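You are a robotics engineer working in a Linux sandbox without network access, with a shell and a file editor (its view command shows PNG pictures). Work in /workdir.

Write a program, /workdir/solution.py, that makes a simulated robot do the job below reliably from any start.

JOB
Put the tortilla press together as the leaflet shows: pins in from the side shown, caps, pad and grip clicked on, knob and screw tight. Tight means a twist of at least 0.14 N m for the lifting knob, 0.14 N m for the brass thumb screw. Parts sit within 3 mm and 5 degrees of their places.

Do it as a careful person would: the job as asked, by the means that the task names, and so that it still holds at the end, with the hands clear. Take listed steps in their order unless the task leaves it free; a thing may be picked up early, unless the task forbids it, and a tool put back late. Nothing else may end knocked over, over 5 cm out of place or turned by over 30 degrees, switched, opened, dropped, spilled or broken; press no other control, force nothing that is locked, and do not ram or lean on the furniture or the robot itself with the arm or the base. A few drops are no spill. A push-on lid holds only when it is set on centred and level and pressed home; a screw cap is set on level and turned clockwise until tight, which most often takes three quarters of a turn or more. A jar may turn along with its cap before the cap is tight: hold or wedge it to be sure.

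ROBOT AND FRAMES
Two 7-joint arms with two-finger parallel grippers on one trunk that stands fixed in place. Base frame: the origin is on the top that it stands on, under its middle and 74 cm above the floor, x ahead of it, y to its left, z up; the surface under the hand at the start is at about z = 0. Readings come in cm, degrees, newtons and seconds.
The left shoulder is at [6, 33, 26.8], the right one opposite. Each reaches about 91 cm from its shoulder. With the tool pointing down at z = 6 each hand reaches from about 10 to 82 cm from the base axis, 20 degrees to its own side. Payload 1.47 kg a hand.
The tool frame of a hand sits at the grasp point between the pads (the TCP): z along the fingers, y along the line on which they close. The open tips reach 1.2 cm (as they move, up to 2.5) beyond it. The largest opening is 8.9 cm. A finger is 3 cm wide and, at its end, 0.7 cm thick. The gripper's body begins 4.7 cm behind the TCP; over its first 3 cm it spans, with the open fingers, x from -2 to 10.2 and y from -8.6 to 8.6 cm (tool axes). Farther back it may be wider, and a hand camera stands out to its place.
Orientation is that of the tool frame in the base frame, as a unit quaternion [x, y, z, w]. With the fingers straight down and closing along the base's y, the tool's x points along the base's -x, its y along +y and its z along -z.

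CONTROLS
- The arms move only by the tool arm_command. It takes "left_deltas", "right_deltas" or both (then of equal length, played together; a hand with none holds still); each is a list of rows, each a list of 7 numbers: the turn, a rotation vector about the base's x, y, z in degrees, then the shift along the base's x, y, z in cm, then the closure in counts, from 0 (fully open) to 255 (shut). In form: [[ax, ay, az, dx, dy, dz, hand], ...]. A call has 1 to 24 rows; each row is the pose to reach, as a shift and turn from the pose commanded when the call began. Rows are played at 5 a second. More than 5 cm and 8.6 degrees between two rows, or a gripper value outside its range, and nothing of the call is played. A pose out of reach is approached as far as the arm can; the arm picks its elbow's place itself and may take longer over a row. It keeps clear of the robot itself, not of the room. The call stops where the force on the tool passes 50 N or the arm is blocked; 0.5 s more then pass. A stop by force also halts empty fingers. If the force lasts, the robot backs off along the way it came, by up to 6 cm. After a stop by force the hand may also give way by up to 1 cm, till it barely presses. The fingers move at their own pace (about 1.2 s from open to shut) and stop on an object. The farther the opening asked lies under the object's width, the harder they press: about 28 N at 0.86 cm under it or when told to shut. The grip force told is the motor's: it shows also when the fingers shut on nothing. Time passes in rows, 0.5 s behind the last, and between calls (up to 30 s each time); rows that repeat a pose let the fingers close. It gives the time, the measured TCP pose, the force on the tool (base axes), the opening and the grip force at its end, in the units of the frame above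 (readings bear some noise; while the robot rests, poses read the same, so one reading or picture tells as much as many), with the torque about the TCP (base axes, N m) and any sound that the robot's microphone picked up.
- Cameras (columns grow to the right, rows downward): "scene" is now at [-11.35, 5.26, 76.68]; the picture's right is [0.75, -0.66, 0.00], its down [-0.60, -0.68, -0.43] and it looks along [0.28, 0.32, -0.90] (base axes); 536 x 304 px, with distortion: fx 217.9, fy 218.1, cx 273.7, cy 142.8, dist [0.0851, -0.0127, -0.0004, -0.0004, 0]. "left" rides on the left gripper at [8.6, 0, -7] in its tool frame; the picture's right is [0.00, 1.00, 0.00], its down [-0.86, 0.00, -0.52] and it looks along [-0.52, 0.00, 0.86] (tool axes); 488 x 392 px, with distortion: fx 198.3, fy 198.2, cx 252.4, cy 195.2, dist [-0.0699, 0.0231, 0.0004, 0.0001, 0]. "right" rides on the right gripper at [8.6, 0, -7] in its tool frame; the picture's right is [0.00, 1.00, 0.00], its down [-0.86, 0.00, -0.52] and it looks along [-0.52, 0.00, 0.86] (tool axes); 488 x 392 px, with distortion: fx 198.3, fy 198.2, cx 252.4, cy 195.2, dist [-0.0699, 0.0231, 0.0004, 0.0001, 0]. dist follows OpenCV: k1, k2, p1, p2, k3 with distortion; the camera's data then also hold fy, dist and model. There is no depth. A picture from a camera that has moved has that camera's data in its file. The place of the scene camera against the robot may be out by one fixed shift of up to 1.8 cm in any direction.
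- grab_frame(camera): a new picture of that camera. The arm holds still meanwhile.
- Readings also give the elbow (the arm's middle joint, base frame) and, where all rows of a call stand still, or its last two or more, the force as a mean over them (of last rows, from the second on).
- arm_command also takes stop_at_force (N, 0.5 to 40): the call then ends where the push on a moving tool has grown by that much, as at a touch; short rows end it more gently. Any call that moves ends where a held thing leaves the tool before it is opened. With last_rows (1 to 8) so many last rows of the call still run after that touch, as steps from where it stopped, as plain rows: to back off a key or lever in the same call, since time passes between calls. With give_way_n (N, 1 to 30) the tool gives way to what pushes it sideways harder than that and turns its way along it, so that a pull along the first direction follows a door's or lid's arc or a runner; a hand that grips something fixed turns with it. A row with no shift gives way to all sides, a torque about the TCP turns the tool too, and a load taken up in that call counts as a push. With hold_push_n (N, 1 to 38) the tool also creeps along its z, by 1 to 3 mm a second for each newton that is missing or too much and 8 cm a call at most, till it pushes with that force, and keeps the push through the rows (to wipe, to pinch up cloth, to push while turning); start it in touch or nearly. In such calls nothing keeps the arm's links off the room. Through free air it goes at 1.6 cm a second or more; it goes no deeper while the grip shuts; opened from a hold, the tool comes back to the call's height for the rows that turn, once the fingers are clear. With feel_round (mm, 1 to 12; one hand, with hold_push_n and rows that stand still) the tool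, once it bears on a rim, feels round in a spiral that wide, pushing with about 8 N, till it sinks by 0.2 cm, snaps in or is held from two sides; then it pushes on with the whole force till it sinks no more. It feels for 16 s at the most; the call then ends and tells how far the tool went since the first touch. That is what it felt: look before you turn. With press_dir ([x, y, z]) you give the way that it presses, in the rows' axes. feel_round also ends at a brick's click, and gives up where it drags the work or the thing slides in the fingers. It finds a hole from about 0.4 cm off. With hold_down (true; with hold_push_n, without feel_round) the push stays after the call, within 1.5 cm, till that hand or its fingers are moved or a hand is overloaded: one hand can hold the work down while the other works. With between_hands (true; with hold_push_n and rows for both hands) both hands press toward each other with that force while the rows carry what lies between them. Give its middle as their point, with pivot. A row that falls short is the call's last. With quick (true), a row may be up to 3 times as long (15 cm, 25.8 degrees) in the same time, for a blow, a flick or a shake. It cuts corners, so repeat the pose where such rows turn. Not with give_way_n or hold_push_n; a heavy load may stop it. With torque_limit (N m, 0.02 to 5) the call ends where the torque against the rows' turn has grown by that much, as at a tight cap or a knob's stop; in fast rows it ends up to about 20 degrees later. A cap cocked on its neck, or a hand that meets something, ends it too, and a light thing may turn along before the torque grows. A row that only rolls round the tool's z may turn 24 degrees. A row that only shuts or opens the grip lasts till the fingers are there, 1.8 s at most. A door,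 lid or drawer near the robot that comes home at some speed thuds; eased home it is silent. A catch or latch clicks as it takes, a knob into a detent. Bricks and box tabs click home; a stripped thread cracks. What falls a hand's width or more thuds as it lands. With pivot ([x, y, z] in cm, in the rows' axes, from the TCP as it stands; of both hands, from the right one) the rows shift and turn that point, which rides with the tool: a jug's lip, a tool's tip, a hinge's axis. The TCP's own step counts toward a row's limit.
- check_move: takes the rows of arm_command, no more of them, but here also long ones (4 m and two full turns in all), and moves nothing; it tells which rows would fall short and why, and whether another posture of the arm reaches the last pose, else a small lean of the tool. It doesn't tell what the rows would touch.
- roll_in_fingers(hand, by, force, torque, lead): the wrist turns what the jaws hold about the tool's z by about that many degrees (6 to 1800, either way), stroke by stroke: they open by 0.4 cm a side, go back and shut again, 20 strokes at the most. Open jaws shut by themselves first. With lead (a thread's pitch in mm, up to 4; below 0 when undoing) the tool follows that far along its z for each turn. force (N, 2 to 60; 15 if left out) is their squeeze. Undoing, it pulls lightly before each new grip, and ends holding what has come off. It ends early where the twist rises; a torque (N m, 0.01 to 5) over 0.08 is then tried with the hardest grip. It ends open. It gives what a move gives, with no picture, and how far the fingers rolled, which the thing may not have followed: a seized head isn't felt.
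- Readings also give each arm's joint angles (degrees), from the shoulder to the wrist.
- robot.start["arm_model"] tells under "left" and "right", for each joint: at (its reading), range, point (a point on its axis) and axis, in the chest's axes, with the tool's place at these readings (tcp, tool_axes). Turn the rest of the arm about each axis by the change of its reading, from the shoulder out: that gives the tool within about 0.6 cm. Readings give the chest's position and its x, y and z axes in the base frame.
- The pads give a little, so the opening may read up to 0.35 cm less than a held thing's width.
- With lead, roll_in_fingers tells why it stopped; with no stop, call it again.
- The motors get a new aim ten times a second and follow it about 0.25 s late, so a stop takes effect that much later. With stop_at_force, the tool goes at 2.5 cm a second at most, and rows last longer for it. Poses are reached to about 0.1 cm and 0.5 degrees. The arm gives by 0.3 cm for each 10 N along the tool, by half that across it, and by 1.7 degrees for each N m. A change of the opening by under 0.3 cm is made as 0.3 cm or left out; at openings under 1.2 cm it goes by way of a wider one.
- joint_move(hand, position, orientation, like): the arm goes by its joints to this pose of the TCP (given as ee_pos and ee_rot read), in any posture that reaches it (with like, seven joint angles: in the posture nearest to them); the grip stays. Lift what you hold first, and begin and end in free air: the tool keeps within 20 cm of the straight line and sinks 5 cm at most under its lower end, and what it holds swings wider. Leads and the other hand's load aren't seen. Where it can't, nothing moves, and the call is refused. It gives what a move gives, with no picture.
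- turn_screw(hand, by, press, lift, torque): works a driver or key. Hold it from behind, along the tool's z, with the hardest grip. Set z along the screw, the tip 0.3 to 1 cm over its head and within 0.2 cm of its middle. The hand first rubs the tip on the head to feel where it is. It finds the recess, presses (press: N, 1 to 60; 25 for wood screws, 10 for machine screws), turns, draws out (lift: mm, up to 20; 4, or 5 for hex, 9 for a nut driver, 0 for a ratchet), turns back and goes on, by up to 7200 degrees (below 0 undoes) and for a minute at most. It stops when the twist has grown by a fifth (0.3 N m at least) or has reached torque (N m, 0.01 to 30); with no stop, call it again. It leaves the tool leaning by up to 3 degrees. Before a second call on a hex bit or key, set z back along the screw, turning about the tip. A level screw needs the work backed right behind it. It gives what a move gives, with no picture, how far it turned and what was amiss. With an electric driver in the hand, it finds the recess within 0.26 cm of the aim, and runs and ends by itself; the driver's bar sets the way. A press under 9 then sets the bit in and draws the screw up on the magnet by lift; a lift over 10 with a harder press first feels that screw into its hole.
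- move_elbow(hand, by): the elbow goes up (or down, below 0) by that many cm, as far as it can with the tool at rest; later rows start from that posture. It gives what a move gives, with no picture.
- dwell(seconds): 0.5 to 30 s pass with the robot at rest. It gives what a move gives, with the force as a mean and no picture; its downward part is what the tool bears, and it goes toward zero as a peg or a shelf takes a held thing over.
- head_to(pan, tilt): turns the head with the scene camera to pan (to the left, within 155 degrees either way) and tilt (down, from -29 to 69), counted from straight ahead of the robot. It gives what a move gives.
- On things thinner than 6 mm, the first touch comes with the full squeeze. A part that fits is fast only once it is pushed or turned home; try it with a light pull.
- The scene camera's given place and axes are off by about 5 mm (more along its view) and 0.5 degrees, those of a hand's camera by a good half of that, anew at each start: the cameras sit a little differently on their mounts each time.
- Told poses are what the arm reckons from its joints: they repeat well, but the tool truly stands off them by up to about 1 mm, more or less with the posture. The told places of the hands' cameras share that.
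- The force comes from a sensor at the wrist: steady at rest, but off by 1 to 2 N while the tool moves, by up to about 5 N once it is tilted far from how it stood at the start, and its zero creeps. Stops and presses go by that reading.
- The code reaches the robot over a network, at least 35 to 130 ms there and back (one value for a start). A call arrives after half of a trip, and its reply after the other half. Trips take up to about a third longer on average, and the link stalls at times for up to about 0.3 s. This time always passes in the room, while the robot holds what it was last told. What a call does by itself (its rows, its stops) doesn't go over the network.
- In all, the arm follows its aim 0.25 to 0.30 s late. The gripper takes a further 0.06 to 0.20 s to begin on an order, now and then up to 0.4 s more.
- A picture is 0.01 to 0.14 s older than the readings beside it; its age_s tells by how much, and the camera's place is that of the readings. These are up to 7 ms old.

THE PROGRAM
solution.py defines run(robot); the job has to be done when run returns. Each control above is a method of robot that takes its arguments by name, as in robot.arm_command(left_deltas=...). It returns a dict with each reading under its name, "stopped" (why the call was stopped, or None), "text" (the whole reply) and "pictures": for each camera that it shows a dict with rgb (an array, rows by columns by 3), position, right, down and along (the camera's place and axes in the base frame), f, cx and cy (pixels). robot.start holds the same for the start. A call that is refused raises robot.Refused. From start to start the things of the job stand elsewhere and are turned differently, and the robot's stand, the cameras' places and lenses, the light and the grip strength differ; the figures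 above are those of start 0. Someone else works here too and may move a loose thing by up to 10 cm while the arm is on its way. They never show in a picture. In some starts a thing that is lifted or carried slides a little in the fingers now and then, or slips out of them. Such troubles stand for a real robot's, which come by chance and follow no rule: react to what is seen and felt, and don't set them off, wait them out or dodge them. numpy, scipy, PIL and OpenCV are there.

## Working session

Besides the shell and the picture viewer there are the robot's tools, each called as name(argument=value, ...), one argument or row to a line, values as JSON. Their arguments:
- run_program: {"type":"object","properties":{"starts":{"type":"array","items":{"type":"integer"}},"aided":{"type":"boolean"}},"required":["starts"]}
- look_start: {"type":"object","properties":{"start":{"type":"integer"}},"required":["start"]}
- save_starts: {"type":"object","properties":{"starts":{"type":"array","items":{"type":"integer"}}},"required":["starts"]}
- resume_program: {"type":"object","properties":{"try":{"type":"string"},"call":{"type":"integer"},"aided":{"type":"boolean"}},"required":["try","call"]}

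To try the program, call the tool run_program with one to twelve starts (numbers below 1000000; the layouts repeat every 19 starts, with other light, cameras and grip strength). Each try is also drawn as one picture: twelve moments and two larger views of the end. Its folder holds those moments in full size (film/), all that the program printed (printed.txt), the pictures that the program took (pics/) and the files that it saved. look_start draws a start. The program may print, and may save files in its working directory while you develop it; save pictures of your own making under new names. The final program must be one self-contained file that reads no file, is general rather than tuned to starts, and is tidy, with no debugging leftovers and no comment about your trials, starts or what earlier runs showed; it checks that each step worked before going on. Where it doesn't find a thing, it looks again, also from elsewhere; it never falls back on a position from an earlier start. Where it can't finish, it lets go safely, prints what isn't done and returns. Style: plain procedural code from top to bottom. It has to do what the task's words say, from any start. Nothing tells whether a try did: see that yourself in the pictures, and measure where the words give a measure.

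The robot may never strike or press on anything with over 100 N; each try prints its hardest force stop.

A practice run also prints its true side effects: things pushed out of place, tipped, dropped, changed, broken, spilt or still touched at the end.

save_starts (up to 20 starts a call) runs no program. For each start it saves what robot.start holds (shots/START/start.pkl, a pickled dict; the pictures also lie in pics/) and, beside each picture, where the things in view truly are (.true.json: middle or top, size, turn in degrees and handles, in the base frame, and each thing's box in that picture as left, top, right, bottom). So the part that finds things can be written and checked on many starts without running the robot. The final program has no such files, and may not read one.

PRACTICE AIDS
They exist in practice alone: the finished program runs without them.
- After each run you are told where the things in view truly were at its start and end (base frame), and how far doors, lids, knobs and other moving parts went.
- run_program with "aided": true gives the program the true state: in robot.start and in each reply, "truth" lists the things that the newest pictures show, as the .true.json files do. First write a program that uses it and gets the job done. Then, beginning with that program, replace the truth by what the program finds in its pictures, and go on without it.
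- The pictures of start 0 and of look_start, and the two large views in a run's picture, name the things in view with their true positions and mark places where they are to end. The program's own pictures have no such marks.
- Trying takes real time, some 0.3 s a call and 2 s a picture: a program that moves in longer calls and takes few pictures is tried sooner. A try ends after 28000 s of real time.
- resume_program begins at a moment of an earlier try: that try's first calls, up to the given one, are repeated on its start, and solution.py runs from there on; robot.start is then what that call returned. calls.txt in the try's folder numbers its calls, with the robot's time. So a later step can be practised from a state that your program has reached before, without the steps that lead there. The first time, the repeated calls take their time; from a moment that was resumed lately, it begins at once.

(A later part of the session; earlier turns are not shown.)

```bash
cd /workdir && wc -c src/*.py && cat src/a_head.py src/b_shapes.py src/c_parts.py
```

```text
  1640 src/a_head.py
  4468 src/b_shapes.py
  8506 src/c_parts.py
  3112 src/d_fit.py
  5536 src/e_fit.py
  3657 src/f_arms.py
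 13187 src/g_find.py
  5858 src/h_room.py
 16184 src/i_plan.py
  8694 src/j_motion.py
 10995 src/k_watch.py
  9682 src/l_steps.py
  8659 src/m_secure.py
  2220 src/n_run.py
102398 total
"""Assembles the tortilla press in the order of its leaflet. Lengths are in cm, angles in degrees."""
import itertools

import cv2
import numpy as np
from scipy.spatial.transform import Rotation

X, Y, Z = np.eye(3)
inverse = np.linalg.inv


# ---------------------------------------------------------------- geometry

def unit(v):
    v = np.asarray(v, float)
    return v / (np.linalg.norm(v, axis=-1, keepdims=True) + 1e-12)


def turn(axis, degrees):
    return Rotation.from_rotvec(unit(axis) * np.radians(degrees)).as_matrix()


def frame(position=(0, 0, 0), axes=np.eye(3)):
    T = np.eye(4)
    T[:3, :3], T[:3, 3] = axes, position
    return T


def flat(x, y, yaw, z=0.0):
    return frame((x, y, z), turn(Z, yaw))


def shifted(T, vector):
    return frame(vector) @ T


def at(T, points):
    return np.asarray(points, float) @ T[:3, :3].T + T[:3, 3]


def nudge(step):
    """The frame of a small shift (cm) and turn (radians)."""
    return frame(step[:3], Rotation.from_rotvec(step[3:]).as_matrix())


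def heading(v):
    return float(np.degrees(np.arctan2(v[1], v[0])))


def wrap(degrees):
    return (degrees + 180.0) % 360.0 - 180.0


def angle(a, b):
    return float(np.degrees(np.arccos(np.clip(unit(a) @ unit(b), -1, 1))))


def rotation_between(A, B):
    return np.degrees(Rotation.from_matrix(B[:3, :3] @ A[:3, :3].T).as_rotvec())


def axes_about(z, x=None):
    """Axes with the given z, and x as near to the given one as it can be."""
    z = unit(z)
    x = np.eye(3)[np.argmin(abs(z))] if x is None else np.asarray(x, float)
    x = unit(x - z * (x @ z))
    return np.column_stack([x, np.cross(z, x), z])


# ---------------------------------------------------------------- shapes
# A part is a list of convex pieces. Each has sharp edges (points with their directions), planes that
# bound it, for hiding what lies behind, and, if it is round, the data for its outline.

SPACING = 0.2


def line(a, b):
    a, b = np.array(a, float), np.array(b, float)
    n = max(2, int(np.linalg.norm(b - a) / SPACING + 0.37))
    return {"points": a + np.outer((np.arange(n) + 0.5) / n, b - a), "along": np.tile(unit(b - a), (n, 1))}


def ring(centre, normal, radius, first=0.0, last=360.0):
    u, v, _ = axes_about(normal).T
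    n = int(np.clip(np.radians(last - first) * radius / SPACING + 0.37, 14, 150))
    t = np.radians(first + (last - first) * (np.arange(n) + 0.5) / n)[:, None]
    return {"points": np.array(centre, float) + radius * (np.cos(t) * u + np.sin(t) * v),
            "along": np.cos(t) * v - np.sin(t) * u}


def joined(edges, **more):
    return {"points": np.vstack([np.zeros((0, 3))] + [e["points"] for e in edges]),
            "along": np.vstack([np.zeros((0, 3))] + [e["along"] for e in edges]), **more}


def prism(section, x0, x1, edges=True):
    """A convex anticlockwise section in y and z, drawn out along x."""
    lines, planes = [], [[1, 0, 0, x1], [-1, 0, 0, -x0]]
    for a, b in zip(section, section[1:] + section[:1]):
        normal = unit([0, b[1] - a[1], a[0] - b[0]])
        planes.append([*normal, normal[1:] @ a])
        lines += [line((x0, *a), (x1, *a)), line((x0, *a), (x0, *b)), line((x1, *a), (x1, *b))]
    corners = np.array([(x, *corner) for corner in section for x in (x0, x1)], float)
    return joined(lines if edges else [], planes=np.array(planes, float), corners=corners)


def block(x0, x1, y0, y1, z0, z1, edges=True):
    return prism([(y0, z0), (y1, z0), (y1, z1), (y0, z1)], min(x0, x1), max(x0, x1), edges)


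def rod(a, b, ra, rb=None, ends=(True, True)):
    a, b, rb = np.array(a, float), np.array(b, float), ra if rb is None else rb
    u, v, w = axes_about(b - a).T
    sides = 32 if ra > 3 else 16
    t = np.linspace(0, 2 * np.pi, sides, endpoint=False)[:, None]
    out = np.cos(t) * u + np.sin(t) * v
    normals = unit(out + w * (ra - rb) / np.linalg.norm(b - a))
    planes = np.c_[normals, np.sum(normals * (a + out * ra * np.cos(np.pi / sides)), axis=1)]
    planes = np.vstack([planes, [*w, w @ b], [*-w, -w @ a]])
    rims = [ring(c, w, r) for c, r, wanted in zip((a, b), (ra, rb), ends) if wanted]
    return joined(rims, planes=planes, corners=np.vstack([a + ra * out, b + rb * out]), round=(a, b, ra, rb))


def upright(x, y, z0, z1, r0, r1=None, ends=(True, True)):
    return rod((x, y, z0), (x, y, z1), r0, r1, ends)


def placed(part, T):
    """A part's pieces in those axes in which its frame is T."""
    pieces = []
    for piece in part:
        pieces.append({"points": at(T, piece["points"]), "along": piece["along"] @ T[:3, :3].T})
        if "planes" in piece:
            normals = piece["planes"][:, :3] @ T[:3, :3].T
            pieces[-1].update(planes=np.c_[normals, piece["planes"][:, 3] + normals @ T[:3, 3]], corners=at(T, piece["corners"]))
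        if "round" in piece:
            pieces[-1]["round"] = (*at(T, piece["round"][:2]), *piece["round"][2:])
    return pieces


def edges_from(part, eye):
    """The sharp edges of a part, and the outlines of its round pieces as seen from the eye."""
    edges = list(part)
    for piece in part:
        if "round" in piece:
            a, b, ra, rb = piece["round"]
            u, v, w = axes_about(b - a, eye - a).T
            lean = (ra - rb) / np.linalg.norm(b - a)
            c = np.clip((ra - lean * (eye - a) @ w) / max((eye - a) @ u, 1e-6), -1, 1)
            for side in (-1, 1):
                out = c * u + side * np.sqrt(1 - c * c) * v
                edges.append(line(a + ra * out, b + rb * out))
    edges = joined(edges)
    return edges["points"], edges["along"]


def hidden_by(part, eye, points):
    hidden = np.zeros(len(points), bool)
    for piece in part:
        if "planes" in piece:
            normals, limits = piece["planes"][:, :3], piece["planes"][:, 3] - 0.025
            rate = (eye - points) @ normals.T
            cut = (limits - points @ normals.T) / np.where(abs(rate) < 1e-9, 1e-9, rate)
            enter = np.where(rate <= -1e-9, cut, 0).max(axis=1)
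            leave = np.where(rate > -1e-9, cut, 1).min(axis=1)
            hidden |= np.maximum(enter, 0) < leave
    return hidden


# ---------------------------------------------------------------- the parts
# The press has its origin under the middle of the base; y points to the plate's hinge, x to the liner's tab.
# Round parts have their origin at the end that goes on first, and z pointing away from it.

HINGE_Y, HINGE_Z, LUG_X = 9.6, 3.6, 2.9
BOARD_TOP = 0.8
OPEN_GAP = 8.9


def base_shape():
    part = [upright(0, 0, 0.5, 2.15, 7.8, ends=(True, False)), ring((0, 0, 2.56), Z, 7.8, 14, 346),
            ring((0, 0, 2.56), Z, 7.13, 14, 346)]
    for end in (-1, 1):
        top, half = (3.33, LUG_X) if end > 0 else (3.44, 2.73)
        part += [block(-LUG_X, LUG_X, *sorted((end * 7.0, end * 11.4)), 0.5, 2.4, edges=False),
                 block(-LUG_X, LUG_X, *sorted((end * 10.85, end * 11.4)), 2.3, 3.33, edges=False),
                 line((-half, end * 11.4, top), (half, end * 11.4, top)),
                 line((-half, end * 10.85, top), (half, end * 10.85, top)),
                 line((-LUG_X, end * 11.4, 0.5), (LUG_X, end * 11.4, 0.5))]
        for side in (-1, 1):
            inner, outer, y = side * 1.89, side * 2.89, end * HINGE_Y
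            part += [line((side * half, end * 11.4, top), (side * half, end * 10.85, top)),
                     line((outer, end * 11.4, 0.5), (outer, end * 11.4, 3.33)),
                     line((outer, end * 7.3, 0.5), (outer, end * 11.4, 0.5)),
                     line((outer, end * 7.3, 2.4), (outer, end * 8.4, 2.4)),
                     line((outer, end * 8.4, 2.4), (inner, end * 8.4, 2.4)),
                     rod((inner, y, HINGE_Z), (outer, y, HINGE_Z), 1.18, ends=(False, False)),
                     block(inner, outer, y - 1.18, y + 1.18, 2.3, HINGE_Z, edges=False)]
            for x in (inner, outer):
                part += [ring((x, y, HINGE_Z), X, 1.18, 0, 180), ring((x, y, HINGE_Z), X, 0.44),
                         line((x, end * 8.42, 2.4), (x, end * 8.42, HINGE_Z))]
    return part


def board_shape():
    part = [block(-10.5, 10.5, -14, 14, 0, BOARD_TOP), block(-8.4, -6.7, 6.2, 7.2, BOARD_TOP, 5.2, edges=False),
            upright(6.4, 10.8, BOARD_TOP, 2.05, 0.9, ends=(False, True))]
    part += [block(x - 0.3, x + 0.3, y - 0.7, y + 0.7, BOARD_TOP, 2.1, edges=False) for x in (-0.55, 3.8) for y in (-11.42, -6.42)]
    part += [block(8.5, 8.95, y - 0.1, y + 0.1, BOARD_TOP, 1.8, edges=False) for y in (-12.42, -10.42, -7.42, -5.42)]
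    return part + [block(x - 0.1, x + 0.1, y - 0.3, y + 0.3, BOARD_TOP, 1.8, edges=False) for x in (-2.15, 0.45) for y in (3.1, 8.4)]


def barrel(y, z):
    return [rod((-1.8, y, z), (1.8, y, z), 1.19), ring((-1.8, y, z), X, 0.43), ring((1.8, y, z), X, 0.43)]


def bore(z, radius):
    return ring((0, 0, z), Z, radius)


SHAPES = {
    "base": base_shape(),
    "liner": [upright(0, 0, 0, 0.35, 7.0, ends=(False, False)), ring((0, 0, 0.35), Z, 7.0, 13.5, 346.5),
              line((6.85, 1.6, 0.35), (8.6, 1.6, 0.35)), line((6.85, -1.6, 0.35), (8.6, -1.6, 0.35)),
              block(8.62, 9.98, -1.6, 1.6, 0, 2.4)],
    "plate": [upright(0, 0, 0, 0.58, 7.8, ends=(False, True)), block(-0.55, 0.55, -5.45, 7.4, 0.55, 2.07),
              upright(0, 0, 0.58, 2.16, 1.2), upright(0, 0, 2.16, 3.05, 0.37),
              upright(-5, -2.2, 0.58, 1.12, 0.79), upright(-5, -2.2, 1.12, 2.26, 0.24),
              upright(5, -2.2, 0.58, 1.85, 0.9), ring((5, -2.2, 1.85), Z, 0.3),
              block(-1.8, 1.8, 7.0, 9.2, 0.2, 1.28)] + barrel(HINGE_Y, 1.1),
    "lever": [prism([(2.37, 2.62), (12.5, 2.62), (12.5, 3.87), (1.13, 3.87)], -0.68, 0.68),
              prism([(-0.45, 0.8), (1.03, 0.8), (2.37, 2.62), (1.13, 3.87)], -0.68, 0.68),
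              rod((0, 12.5, 3.25), (0, 19.36, 3.25), 0.59, ends=(False, False)),
              rod((0, 19.36, 3.25), (0, 19.65, 3.25), 0.59, 0.4, ends=(False, True))] + barrel(0, 0),
    "pin": [upright(0, 0, 0, 0.35, 0.14, 0.28, ends=(True, False)), upright(0, 0, 0.35, 7.3, 0.28, ends=(False, False)),
            upright(0, 0, 7.3, 9.1, 0.78)],
    "cap": [upright(0, 0, 0, 1.78, 0.79), bore(0, 0.36)],
    "grip": [upright(0, 0, 0, 7.5, 1.09), upright(0, 0, 7.5, 7.8, 1.09, 0.82, ends=(False, True)), bore(0, 0.73)],
    "pad": [upright(0, 0, 0, 1.27, 1.2), upright(0, 0, 1.27, 1.4, 1.2, 1.05, ends=(False, False)), bore(0, 0.45)],
    "knob": [upright(0, 0, 0, 1.6, 0.78), upright(0, 0, 1.6, 2.6, 1.39),
             upright(0, 0, 2.6, 2.9, 1.39, 1.1, ends=(False, True)), bore(0, 0.3)],
    "screw": [upright(0, 0, 0, 1.0, 0.27), upright(0, 0, 1.0, 1.5, 0.6), upright(0, 0, 1.5, 2.62, 1.25)],
    "board": board_shape(),
}
PLAIN = {**SHAPES, "pin": [upright(0, 0, 7.3, 9.1, 0.62)]}   # what shows its own colour: the rest of a pin mirrors the table
CORNERS = {kind: np.vstack([piece["corners"] for piece in part if "corners" in piece]) for kind, part in SHAPES.items()}
MIDDLE = {kind: (points.min(axis=0) + points.max(axis=0)) / 2 for kind, points in CORNERS.items()}
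COLOUR = {"base": "red", "board": "brown", "liner": "white", "plate": "metal", "lever": "metal", "pin": "metal",
          "cap": "blue", "grip": "dark", "pad": "white", "knob": "dark", "screw": "gold"}
BULK = {**MIDDLE, "knob": 2.0 * Z, "screw": 1.95 * Z}   # the middle of what shows most
FACE = {"cap": 0.6, "pad": 0.8}   # the radius at which an end face shows round the hole
# The parts that look much the same either way round, each with the frame that swaps its ends.
END_FOR_END = {kind: frame(2 * MIDDLE[kind], turn(X, 180)) for kind in ("cap", "grip")}
# The tilts of the axis at which a round part can lie at rest, and some at which it may lean on something.
RESTS = {"pin": (85.5,), "cap": (90, 0, 180), "grip": (90,), "pad": (0, 180, 90), "knob": (0, 180, 90, 69),
         "screw": (0, 180, 90, 57)}
LEANS = {"pin": (68, 103), "grip": (68, 112), "knob": (160,), "screw": (160,)}

# Each part's place in the press: the part that bears it, and its frame there.
SEATS = {
    "liner": ("base", frame((0, 0, 2.2))),
    "plate": ("base", frame((0, 0, 2.55))),
    "back pin": ("base", frame((4.3, HINGE_Y, HINGE_Z), axes_about(-X, Z))),
    "back cap": ("base", frame((3.05, HINGE_Y, HINGE_Z), axes_about(X, Z))),
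    "pad": ("plate", frame((0, 0, 2.16))),
    "knob": ("plate", frame((-5, -2.2, 1.12))),
    "screw": ("plate", frame((5, -2.2, 0.85))),
    "lever": ("base", frame((0, -HINGE_Y, HINGE_Z))),
    "front pin": ("base", frame((4.3, -HINGE_Y, HINGE_Z), axes_about(-X, Z))),
    "front cap": ("base", frame((3.05, -HINGE_Y, HINGE_Z), axes_about(X, Z))),
    "grip": ("lever", frame((0, 12.45, 3.25), axes_about(Y, Z))),
}
# The cradles of the parts board.
CRADLES = {
    "lever": frame((-7.55, -10.5, 2.0)),
    "grip": frame((-0.85, 1.8, 1.9), axes_about(Y, Z)),
    "back pin": frame((6.35, -6.42, 2.1), axes_about(-X, Z)),
    "front pin": frame((6.35, -11.42, 2.1), axes_about(-X, Z)),
    "back cap": frame((7.95, -6.42, 1.6), axes_about(X, Z)),
    "front cap": frame((7.95, -11.42, 1.6), axes_about(X, Z)),
}


def kind_of(name):
    return name.split()[-1]


def shape_of(name):
    return SHAPES[kind_of(name)]


def middle_of(name, T):
    return at(T, MIDDLE[kind_of(name)])


def resting(name, middle, yaw, tilt=0.0, floor=0.0):
    """The frame of a part that lies on a floor with its middle over a point."""
    kind = kind_of(name)
    R = turn(Z, yaw) @ turn(Y, tilt) @ turn(X, -11.2 if kind == "lever" else 0)
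    lowest = 0.0 if kind == "base" else (CORNERS[kind] @ R[2]).min()
    return frame((*(np.asarray(middle)[:2] - (R @ MIDDLE[kind])[:2]), floor - lowest), R)


def rest_of(name, T):
    return min(RESTS.get(kind_of(name), (0,)), key=lambda tilt: abs(tilt - angle(T[:3, 2], Z)))


def tip_reach(opening):
    """How far the finger tips reach beyond the tool's origin."""
    return np.sqrt(5.5 ** 2 - (3.55 - (OPEN_GAP - opening) / 2) ** 2) - 3.0


def finger_shapes(opening):
    """The pads, with their edges, and the rest of the gripper as far as it hides things."""
    tip, part = tip_reach(opening), []
    for side in (-1, 1):
        y = side * opening / 2
        part += [block(-1.5, 1.5, *sorted((y, y + side * 0.72)), tip - 3.7, tip),
                 block(-1.2, 1.2, *sorted((y + side * 0.3, y + side * 1.4)), tip - 5.0, tip - 1.6, edges=False),
                 block(-1.8, 1.8, *sorted((y + side * 0.1, y + side * 2.2)), -5.0, tip - 3.4, edges=False),
                 block(-1.8, 1.8, *sorted((y + side * 0.5, y + side * 5.0)), -7.0, -2.9, edges=False)]
    return part + [block(-2.3, 2.3, -5.5, 5.5, -8, -4.5, edges=False)]
```

```bash
cd /workdir && cat src/d_fit.py src/e_fit.py src/g_find.py
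```

```text
# ---------------------------------------------------------------- cameras

MOUNT = {}   # each hand camera's frame in its tool's axes


def make_view(picture, camera, tool_frame, opening, robot_parts, loads):
    told = Rotation.from_matrix(np.column_stack([picture["right"], picture["down"], picture["along"]])).as_matrix()
    MOUNT.setdefault(camera, inverse(tool_frame) @ frame(picture["position"], told))
    return {"camera": camera, "tool": tool_frame, "gap": opening, "hand": (finger_shapes(opening), tool_frame),
            "rgb": picture["rgb"], "soft": cv2.GaussianBlur(picture["rgb"].astype(np.float32), (0, 0), 0.7),
            "focal": np.array([picture["f"], picture.get("fy", picture["f"])]),
            "centre": np.array([picture["cx"], picture["cy"]]),
            "dist": np.array(picture.get("dist", np.zeros(5)), float), "robot": robot_parts, "loads": loads}


def eye_of(view):
    return view["tool"] @ MOUNT[view["camera"]]


def pixels(view, local):
    """Where points that are given in the camera's axes show in its picture."""
    k1, k2, p1, p2, k3 = view["dist"]
    depth = np.maximum(local[..., 2], 0.05)
    x, y = np.clip(local[..., 0] / depth, -2, 2), np.clip(local[..., 1] / depth, -2, 2)
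    r = x * x + y * y
    radial = 1 + r * (k1 + r * (k2 + r * k3))
    bent = np.stack([x * radial + 2 * p1 * x * y + p2 * (r + 2 * x * x),
                     y * radial + 2 * p2 * x * y + p1 * (r + 2 * y * y)], axis=-1)
    return view["centre"] + view["focal"] * bent


def project(view, points):
    return pixels(view, at(inverse(eye_of(view)), points))


def sample(image, uv):
    uv = np.asarray(uv, np.float32)
    rows = uv.reshape(-1, uv.shape[-2], 2)
    values = cv2.remap(image, rows, None, cv2.INTER_LINEAR, borderMode=cv2.BORDER_REPLICATE)
    return values.reshape(uv.shape[:-1] + image.shape[2:])


def in_picture(view, uv, margin=3):
    height, width = view["rgb"].shape[:2]
    return (uv[..., 0] > margin) & (uv[..., 0] < width - 1 - margin) & (uv[..., 1] > margin) & (uv[..., 1] < height - 1 - margin)


def edge_offsets(view, uv, normals, reach):
    """Offset along each normal to the likeliest colour edge within reach (pixels), and that edge's strength."""
    steps = np.arange(-reach - 1.5, reach + 1.51, 0.5)
    across = uv[:, None] + steps[:, None] * normals[:, None]
    along = (normals[:, ::-1] * [1, -1])[:, None]
    profile = sum(sample(view["soft"], across + k * along) for k in (-1.0, 0.0, 1.0)) / 3
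    level = (profile[:, 2:] + profile[:, :-2]).mean(axis=2) / 2
    slope = np.linalg.norm(profile[:, 2:] - profile[:, :-2], axis=2) / np.sqrt(level + 25) * 10
    before, middle, after = slope[:, :-2], slope[:, 1:-1], slope[:, 2:]
    where = steps[2:-2] + 0.25 * (after - before) / np.maximum(2 * middle - before - after, 1e-6)
    worth = np.minimum(middle, 30) * np.exp(-1.5 * (where / (reach + 0.5)) ** 2) * ((middle >= before) & (middle > after))
    rows, best = np.arange(len(uv)), worth.argmax(axis=1)
    found = worth[rows, best] > 0
    return np.where(found, where[rows, best], 0.0), np.where(found, middle[rows, best], 0.0)


# ---------------------------------------------------------------- fitting shapes to pictures

# How freely a fit may shift (cm) and turn (radians) a part, along and about the axes of its pivot.
ON_FLOOR = np.array([1.0, 1.0, 0.03, 0.003, 0.003, 0.2])
ANYHOW = np.array([1.0, 1.0, 0.6, 0.2, 0.2, 0.2])
AS_TAKEN = np.array([0.1, 0.03, 0.005, 0.001, 0.001, 0.005])
SLID = np.array([0.05, 0.03, 0.3, 0.001, 0.004, 0.005])
IN_PLACE = np.array([0.4, 0.4, 0.08, 0.003, 0.003, 0.015])
ON_AXIS = np.array([0.08, 0.08, 0.4, 0.02, 0.02, 0.001])
HINGED = np.array([0.12, 0.12, 0.06, 0.005, 0.005, 0.03])
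# How far (pixels) the rounds of a fit look for edges.
WIDE, NARROW = (8, 6, 4, 3, 2, 1.5), (4, 3, 2, 1.5)
# Fresh starts for a fit that may have caught the wrong edges.
NEARBY = [flat(*start) for start in ((0, 0, 0), (0.7, 0, 0), (-0.7, 0, 0), (0, 0.7, 0), (0, -0.7, 0), (0, 0, 4), (0, 0, -4))]


def seen_edges(view, part, T, others=()):
    """The edge points of a part at T that a view shows: in the part's axes, in pixels, and their normals there."""
    eye = eye_of(view)
    local = inverse(eye) @ T
    origin = at(inverse(T), eye[:3, 3])
    points, along = edges_from(part, origin)
    keep = in_picture(view, pixels(view, at(local, points))) & (at(local, points)[:, 2] > 2)
    points, along = points[keep], along[keep]
    for other, place in [(part, T), view["hand"], *others]:
        keep = ~hidden_by(other, at(inverse(place), eye[:3, 3]), at(inverse(place) @ T, points))
        points, along = points[keep], along[keep]
    uv = pixels(view, at(local, points))
    direction = pixels(view, at(local, points + 0.01 * along)) - uv
    return points, uv, unit(direction)[:, ::-1] * [1, -1]


def slopes(view, local, points, uv, normals):
    """How the points move along their normals for each small shift and turn of their frame."""
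    moved = [pixels(view, at(local @ nudge(step), points)) for step in np.eye(6) * 1e-4]
    return np.column_stack([np.sum((m - uv) * normals, axis=1) for m in moved]) / 1e-4


def edge_weights(offsets, strengths, reach):
    return np.clip((strengths - 2.5) / 10, 0, 1) / (1 + (offsets / (0.3 * reach)) ** 2)


def fit(part, T, views, freedom, pivot, reaches, others=(), held=False):
    """Moves a part's frame till its edges lie on those of the pictures. Gives the frame and the share that do.

    For a held part, the frame and the pivot are given in the tool's axes."""
    total, share = np.zeros(6), 0.0
    for reach in reaches:
        H, g, met = np.diag(1 / freedom ** 2), -total / freedom ** 2, []
        for view in views:
            carrier = view["tool"] if held else np.eye(4)
            points, uv, normals = seen_edges(view, part, carrier @ T, [*others, *([] if held else view["loads"])])
            if len(points) < 6:
                continue
            offsets, strengths = edge_offsets(view, uv, normals, reach)
            J = slopes(view, inverse(eye_of(view)) @ carrier @ pivot, at(inverse(pivot) @ T, points), uv, normals)
            weights = edge_weights(offsets, strengths, reach) * 0.5
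            H, g = H + J.T @ (J * weights[:, None]), g + J.T @ (weights * offsets)
            met.append((abs(offsets) < 1.1) & (strengths > 4))
        if not met:
            return T, 0.0
        step = np.linalg.solve(H, g)
        T, total, share = pivot @ nudge(step) @ inverse(pivot) @ T, total + step, float(np.concatenate(met).mean())
    return T, share


def finger_edges(opening):
    """Points and directions of those edges of the fingers that stand out against the room."""
    tip, y, edges = tip_reach(opening) - 0.208, opening / 2 + 0.018, []
    ends = [((-1.2, y, tip + 0.096), (1.2, y, tip + 0.096)), ((-1.514, y, tip - 3.3), (-1.514, y, tip - 0.4)),
            ((1.5, y + 0.3, tip), (1.5, y + 0.6, tip)), ((1.5, y + 0.679, tip - 1.3), (1.5, y + 0.679, tip - 0.2))]
    if opening < 6:
        ends += [((1.2, y + 1.182, tip - 3.0), (1.2, y + 1.182, tip - 2.1)),
                 ((1.2, y + 0.95, tip - 1.461), (1.2, y + 1.1, tip - 1.461))]
    for mirror in ([1, 1, 1], [1, -1, 1]):
        edges += [line(np.multiply(a, mirror), np.multiply(b, mirror)) for a, b in ends]
    return joined(edges)


def fit_mount(views):
    """How a camera truly sits on its hand, from the hand's own fingers. Gives its frame and the share of edges met."""
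    told = MOUNT[views[0]["camera"]]
    spread, best = np.array([0.25, 0.25, 0.3, 0.004, 0.004, 0.004]), (told, 0.0)
    for start in itertools.product((0, -0.4, 0.4, -0.8, 0.8), repeat=3):
        error = np.r_[start, 0, 0, 0]
        for reach in (*WIDE, 1.5):
            H, g, met = np.diag(1 / spread ** 2), -error / spread ** 2, []
            for view in views:
                local, edges = inverse(told @ nudge(error)), finger_edges(view["gap"])
                points = at(local, edges["points"])
                uv = pixels(view, points)
                normals = unit(pixels(view, at(local, edges["points"] + 0.01 * edges["along"])) - uv)[:, ::-1] * [1, -1]
                offsets, strengths = edge_offsets(view, uv, normals, reach)
                J, weights = -slopes(view, np.eye(4), points, uv, normals), 2 * edge_weights(offsets, strengths, reach)
                H, g = H + J.T @ (J * weights[:, None]), g + J.T @ (weights * offsets)
                met.append(np.exp(-(offsets / 0.7) ** 2) * (strengths > 4))
            error = error + np.linalg.solve(H, g)
        best = max(best, (told @ nudge(error), np.concatenate(met).mean()), key=lambda result: result[1])
    return best


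# ---------------------------------------------------------------- finding parts by their colours

CELL = 0.25
CORNER = np.array([-15.0, -60.0])
GRID = np.stack(np.meshgrid(np.arange(380), np.arange(680), indexing="ij"), axis=-1) * CELL + CORNER
WOOD = {}


def cells(points):
    """Row and column indices of points in the maps of the table."""
    index = np.rint((np.asarray(points)[..., :2] - CORNER) / CELL).astype(np.int32)
    return np.clip(index[..., 0], 0, GRID.shape[0] - 1), np.clip(index[..., 1], 0, GRID.shape[1] - 1)


def fill_hull(image, uv, value):
    hull = cv2.convexHull(np.rint(uv * 8).astype(np.int32))
    cv2.fillConvexPoly(image, hull, float(value), shift=3)


def covered(view, part, T):
    """The pixels that a shape covers."""
    mask, local = np.zeros(view["rgb"].shape[:2], np.uint8), inverse(eye_of(view)) @ T
    for piece in part:
        if "corners" in piece and at(local, piece["corners"])[:, 2].min() > 1.5:
            fill_hull(mask, pixels(view, at(local, piece["corners"])), 1)
    return mask


def grown(mask, by):
    return cv2.dilate(mask, cv2.getStructuringElement(cv2.MORPH_ELLIPSE, (2 * by + 1, 2 * by + 1)))


def ramp(values, start, end):
    return np.clip((values - start) / (end - start), 0, 1)


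def colours(view):
    """How much each pixel looks like each sort of surface, judged against the table's wood; and which show the room."""
    if "colours" not in view:
        own = [covered(view, part, T) for part, T in (view["hand"], (view["robot"], np.eye(4)), *view["loads"])]
        room = 1 - grown(np.max(own, axis=0), 3)
        red, green, blue = np.log(view["soft"] + 6).transpose(2, 0, 1)
        tones = np.stack([green, red - green, green - blue], axis=-1)
        wood = WOOD.get(view["camera"], np.array([4.8, 0.2, 0.35]))
        for tolerance in ([0.7, 0.1, 0.12], [0.3, 0.05, 0.06]):
            alike = (abs(tones - wood) < tolerance).all(axis=-1) & (room > 0)
            if alike.mean() > 0.04:
                bright = tones[alike][tones[alike][:, 0] > np.percentile(tones[alike][:, 0], 90) - 0.35]
                wood = np.median(bright, axis=0)
        WOOD.setdefault(view["camera"], wood)
        light, warm, yellow = (tones - wood).transpose(2, 0, 1)
        grey = ramp(warm, -0.05, -0.12) * ramp(yellow, -0.12, -0.21) * ramp(yellow, -0.62, -0.5)
        glint = ramp(view["soft"][..., 0], 225, 245) * ramp(yellow, -0.1, 0.05) * ramp(light, 0.4, 0.55)
        view["colours"] = {
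            "room": room.astype(np.float32), "light": light,
            "white": grey * ramp(light, -0.25, 0.1), "metal": grey * ramp(light, -0.7, -0.4), "dark": grey * ramp(light, -0.15, -0.45),
            "gold": np.maximum(ramp(yellow, 0.15, 0.35) * ramp(abs(warm), 0.2, 0.13), glint),
            "blue": ramp(yellow, -0.48, -0.62), "red": ramp(warm - yellow, 0.3, 0.45) * ramp(yellow, -0.05, -0.12),
            "wood": ramp(abs(warm), 0.12, 0.07) * ramp(abs(yellow), 0.2, 0.12) * ramp(light, -0.6, -0.35),
            "brown": ramp(abs(warm - 0.05), 0.14, 0.09) * ramp(abs(yellow + 0.09), 0.16, 0.1) * ramp(light, -0.15, -0.35)}
    return view["colours"]


def shows(view, point):
    local = at(inverse(eye_of(view)), [point])
    uv = pixels(view, local)
    return bool(local[0, 2] > 2 and in_picture(view, uv, 8)[0] and sample(colours(view)["room"], uv[None])[0, 0] > 0.5)


def from_above(views, sorts, height):
    """Maps of some sorts of surface on a level plane, and of where any view shows that plane."""
    sums = np.zeros(GRID.shape[:2] + (len(sorts) + 1,), np.float32)
    plane = np.dstack([GRID, np.full(GRID.shape[:2], height)])
    for view in views:
        local = at(inverse(eye_of(view)), plane)
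        uv, tones = pixels(view, local), colours(view)
        steep = (eye_of(view)[2, 3] - height) / np.linalg.norm(local, axis=-1)
        weight = sample(tones["room"], uv) * in_picture(view, uv) * (local[..., 2] > 2) * steep ** 8
        sums += np.dstack([sample(tones[sort], uv) * weight for sort in sorts] + [weight])
    seen = sums[..., -1] > 1e-3
    return [sums[..., i] / np.maximum(sums[..., -1], 1e-3) * seen for i in range(len(sorts))], seen.astype(np.float32)


def likely_places(name, views, allowed, count):
    """The middles and yaws at which the outline of a part fits its colour best, seen from above."""
    kind = kind_of(name)
    small = kind in ("cap", "pad", "knob", "screw")
    discs = [disc for disc in ("liner", "plate") if BEARER.get(disc) == name]
    sorts = {COLOUR[member] for member in [kind] + discs}
    pieces = shape_of(name) + [piece for disc in discs for piece in placed(SHAPES[disc], SEATS[disc][1])]
    (wood, brown, *own), seen = from_above(views, ("wood", "brown", *sorts), 0.8 if kind in ("liner", "plate", "board") else 1.6)
    own, half = np.minimum(sum(own), 1), int((np.ptp(CORNERS[kind], axis=0).max() * 0.65 + 2.5) / CELL)
    best, best_yaw = np.full(own.shape, -9.0, np.float32), np.zeros(own.shape)
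    for yaw in [0] if small else range(0, 360, 10):
        inside, T = np.zeros((2 * half + 1,) * 2, np.uint8), resting(name, (0, 0), yaw, RESTS.get(kind, (0,))[0])
        for piece in pieces:
            if "corners" in piece:
                fill_hull(inside, at(T, piece["corners"])[:, 1::-1] / CELL + half, 1)
        around = grown(inside, 6) - grown(inside, 2)
        if small:
            inside = 1 - grown(1 - inside, 1)
        share = [cv2.filter2D(layer, -1, (mask / mask.sum()).astype(np.float32), borderType=cv2.BORDER_CONSTANT)
                 for layer, mask in ((own, inside), (seen, inside), (own, around), (np.minimum(wood + brown, 1), around), (seen, around))]
        score = share[0] / np.maximum(share[1], 0.7) + (0.5 * share[3] - share[2]) / np.maximum(share[4], 0.5)
        best, best_yaw = np.maximum(best, score), np.where(score > best, yaw, best_yaw)
    best[~allowed] = -9
    places = []
    for _ in range(count):
        peak = np.unravel_index(best.argmax(), best.shape)
        if best[peak] > 0.5:
            places.append((GRID[peak], best_yaw[peak], float(best[peak])))
        best[np.linalg.norm(GRID - GRID[peak], axis=-1) < (3 if small else 8)] = -9
    return places


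def screens(name, T):
    """As much of a round part's neighbours as stands higher than its bulk, and so may hide it."""
    level = at(T, BULK[kind_of(name)])[2]
    pieces = [at(place, piece["corners"]) for part, place in neighbours(name, T) for piece in part if "corners" in piece]
    return [{"corners": np.maximum(corners, [-np.inf, -np.inf, level])} for corners in pieces if corners[:, 2].max() > level + 0.3]


def colour_match(name, T, views, hiding=()):
    """How much more of the part's colour lies inside its outline than around it. What is hidden counts for little."""
    inner, outer, weights = [], [], []
    for view in views:
        tones, mask = colours(view), covered(view, PLAIN[kind_of(name)], T)
        free = tones["room"] > 0
        for part, place in borne_by(name, T):
            free &= covered(view, part, place) == 0
        own, inside = tones[COLOUR[kind_of(name)]], free & (grown(1 - mask, 1) == 0)
        inner.append(own[inside])
        weights.append(1 - 0.85 * covered(view, hiding, np.eye(4))[inside])
        outer.append(own[free & (grown(mask, 4) > grown(mask, 1))])
    inner, outer, weights = map(np.concatenate, (inner, outer, weights))
    return float(np.average(inner, weights=weights) - outer.mean()) if min(len(inner), len(outer)) > 5 else 0.0


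def ends_match(name, T, views):
    """Above zero where the part's open end shows a hole and its closed end none, below zero the other way round."""
    kind, votes = kind_of(name), []
    for view, outward in itertools.product(views, (-1, 1)) if kind in FACE else ():
        eye, centre = eye_of(view)[:3, 3], at(T, Z * CORNERS[kind][:, 2].max() * (outward > 0))
        facing, (up, across, _) = unit(eye - centre) @ T[:3, 2] * outward, axes_about(T[:3, 2], eye - centre).T
        spots = np.array([centre + up * rise + across * side for rise in (-0.12, 0, 0.12) for side in (-FACE[kind], FACE[kind], -0.1, 0.1)])
        uv, in_hand = project(view, spots), inverse(view["tool"])
        if facing > 0.2 and in_picture(view, uv).all() and not hidden_by(view["hand"][0], at(in_hand, eye), at(in_hand, spots)).any():
            light = sample(colours(view)["light"], uv[None]).reshape(3, 4)
            hole = ramp((light[:, :2].min(axis=1) - light[:, 2:].mean(axis=1)).max(), 0.12, 0.35)
            votes.append(-outward * (hole - (1 - hole) * ramp(facing, 0.2, 0.8)))
    return float(np.clip(np.sum(votes), -1, 1))


def fit_thing(name, T, views, freedom=ON_FLOOR, pivot=None, reaches=WIDE, whole=True):
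    """Fits a thing among its neighbours; if whole, together with the parts that are known to be fast on it."""
    riders = [other for other in family(name) if whole and other in DONE]
    part = shape_of(name) + [piece for other in riders for piece in placed(shape_of(other), inverse(WORLD[name]) @ WORLD[other])]
    pivot = frame(middle_of(name, T)) if pivot is None else pivot
    return fit(part, T, views, freedom, pivot, reaches, neighbours(name, T, riders))


def judged(name, T, views, freedom=ON_FLOOR, reaches=WIDE):
    """Fits a thing; gives a mark for the fit, at best about 2, and the frame."""
    T, share = fit_thing(name, T, views, freedom, reaches=reaches)
    hiding = screens(name, T) if kind_of(name) in RESTS and name not in BEARER else ()
    return share + colour_match(name, T, views, hiding) + 0.2 * ends_match(name, T, views), T


def best_rest(name, point, floor, views):
    """Tries all the ways in which a round part can lie where the views show it at a point. Gives the best mark and frame."""
    kind, sight = kind_of(name), point - np.mean([eye_of(view)[:3, 3] for view in views], axis=0)
    tries = []
    for tilt in RESTS[kind] + LEANS.get(kind, ()):
        for yaw in [0] if tilt in (0, 180) else range(0, 360, 30):
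            T = resting(name, point, yaw, tilt, floor)
            bulk = at(T, BULK[kind])
            T = shifted(T, point + sight * (bulk[2] - point[2]) / sight[2] - bulk)
            T, share = fit(shape_of(name), T, views, ON_FLOOR, frame(at(T, BULK[kind])), (8, 5, 3))
            tries.append((share + colour_match(name, T, views) + (tilt in (0, 180)), tilt, T))
    found = []
    for _, tilt, T in sorted(tries, key=lambda tried: -tried[0])[:7]:
        if tilt in RESTS[kind]:
            found.append(judged(name, T, views, reaches=NARROW))
        mark, T = judged(name, T, views, ANYHOW)
        lowest = at(T, CORNERS[kind])[:, 2].min()
        if len(views) > 1 and lowest > -0.2 and (lowest > floor + 0.6 or abs(angle(T[:3, 2], Z) - rest_of(name, T)) > 9):
            found.append((mark - 0.2, T))
    return max(found, key=lambda tried: tried[0], default=(0.0, None))


def stripe_match(T, views):
    """How much whiter the front wall of a base is than its back wall."""
    whiteness = [0.0]
    for view in views:
        spots = project(view, at(T, [[(x, end * 11.15, 3.4) for x in np.linspace(-2, 2, 9)] for end in (-1, 1)]))
        shown = in_picture(view, spots) * sample(colours(view)["room"], spots)
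        grey = sample(colours(view)["metal"] * ramp(colours(view)["light"], -0.5, -0.2), spots)
        whiteness.append(float(np.mean((grey - 0.3) * shown, axis=1) @ [1, -1]))
    return max(whiteness, key=abs)


def search(name, views, allowed):
    """Looks for a part all over some views. Gives the best mark and frame."""
    kind, found = kind_of(name), [(0.0, None)]
    floors = heights({other: T for other, T in all_but(name).items() if other in ("base", "board", "liner", "plate")})
    for middle, yaw, score in likely_places(name, views, allowed, 3):
        near = [view for view in views if shows(view, (*middle, 1.0))]
        near = sorted(near, key=lambda view: np.linalg.norm(eye_of(view)[:2, 3] - middle))[:3]
        if not near:
            continue
        floor = 0.0 if kind in ("base", "board") else float(np.median(floors[np.linalg.norm(GRID - middle, axis=-1) < 1]))
        if kind in RESTS:
            tries = [best_rest(name, np.r_[middle, 1.6], floor, near)]
        elif kind in ("liner", "plate"):
            tries = [judged(name, resting(name, middle, yaw, 0, floor) @ flat(0, 0, turned), near) for turned in range(0, 360, 30)]
        else:
            starts = NEARBY if family(name) and score > 0.9 else NEARBY[:1]
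            yaws = [yaw, yaw + 180] + ([heading(WORLD[name][:3, 0])] if name in WORLD else [])
            tries = [judged(name, resting(name, middle, turned, 0, floor) @ start, near) for turned in yaws for start in starts]
        if kind in ("base", "board") and name in WORLD:
            tries = [(mark + 0.2 * T[:3, 0] @ WORLD[name][:3, 0], T) for mark, T in tries]
        elif kind == "base":
            tries = [(mark + 0.4 * stripe_match(T, near), T) for mark, T in tries]
        elif kind == "board":
            tries = [(mark + 0.2 * sum(colour_match(part, T @ CRADLES[part], near) for part in CRADLES), T) for mark, T in tries]
        found += [(mark + score - 1.3, T) for mark, T in tries]
    return max(found, key=lambda tried: tried[0])
```

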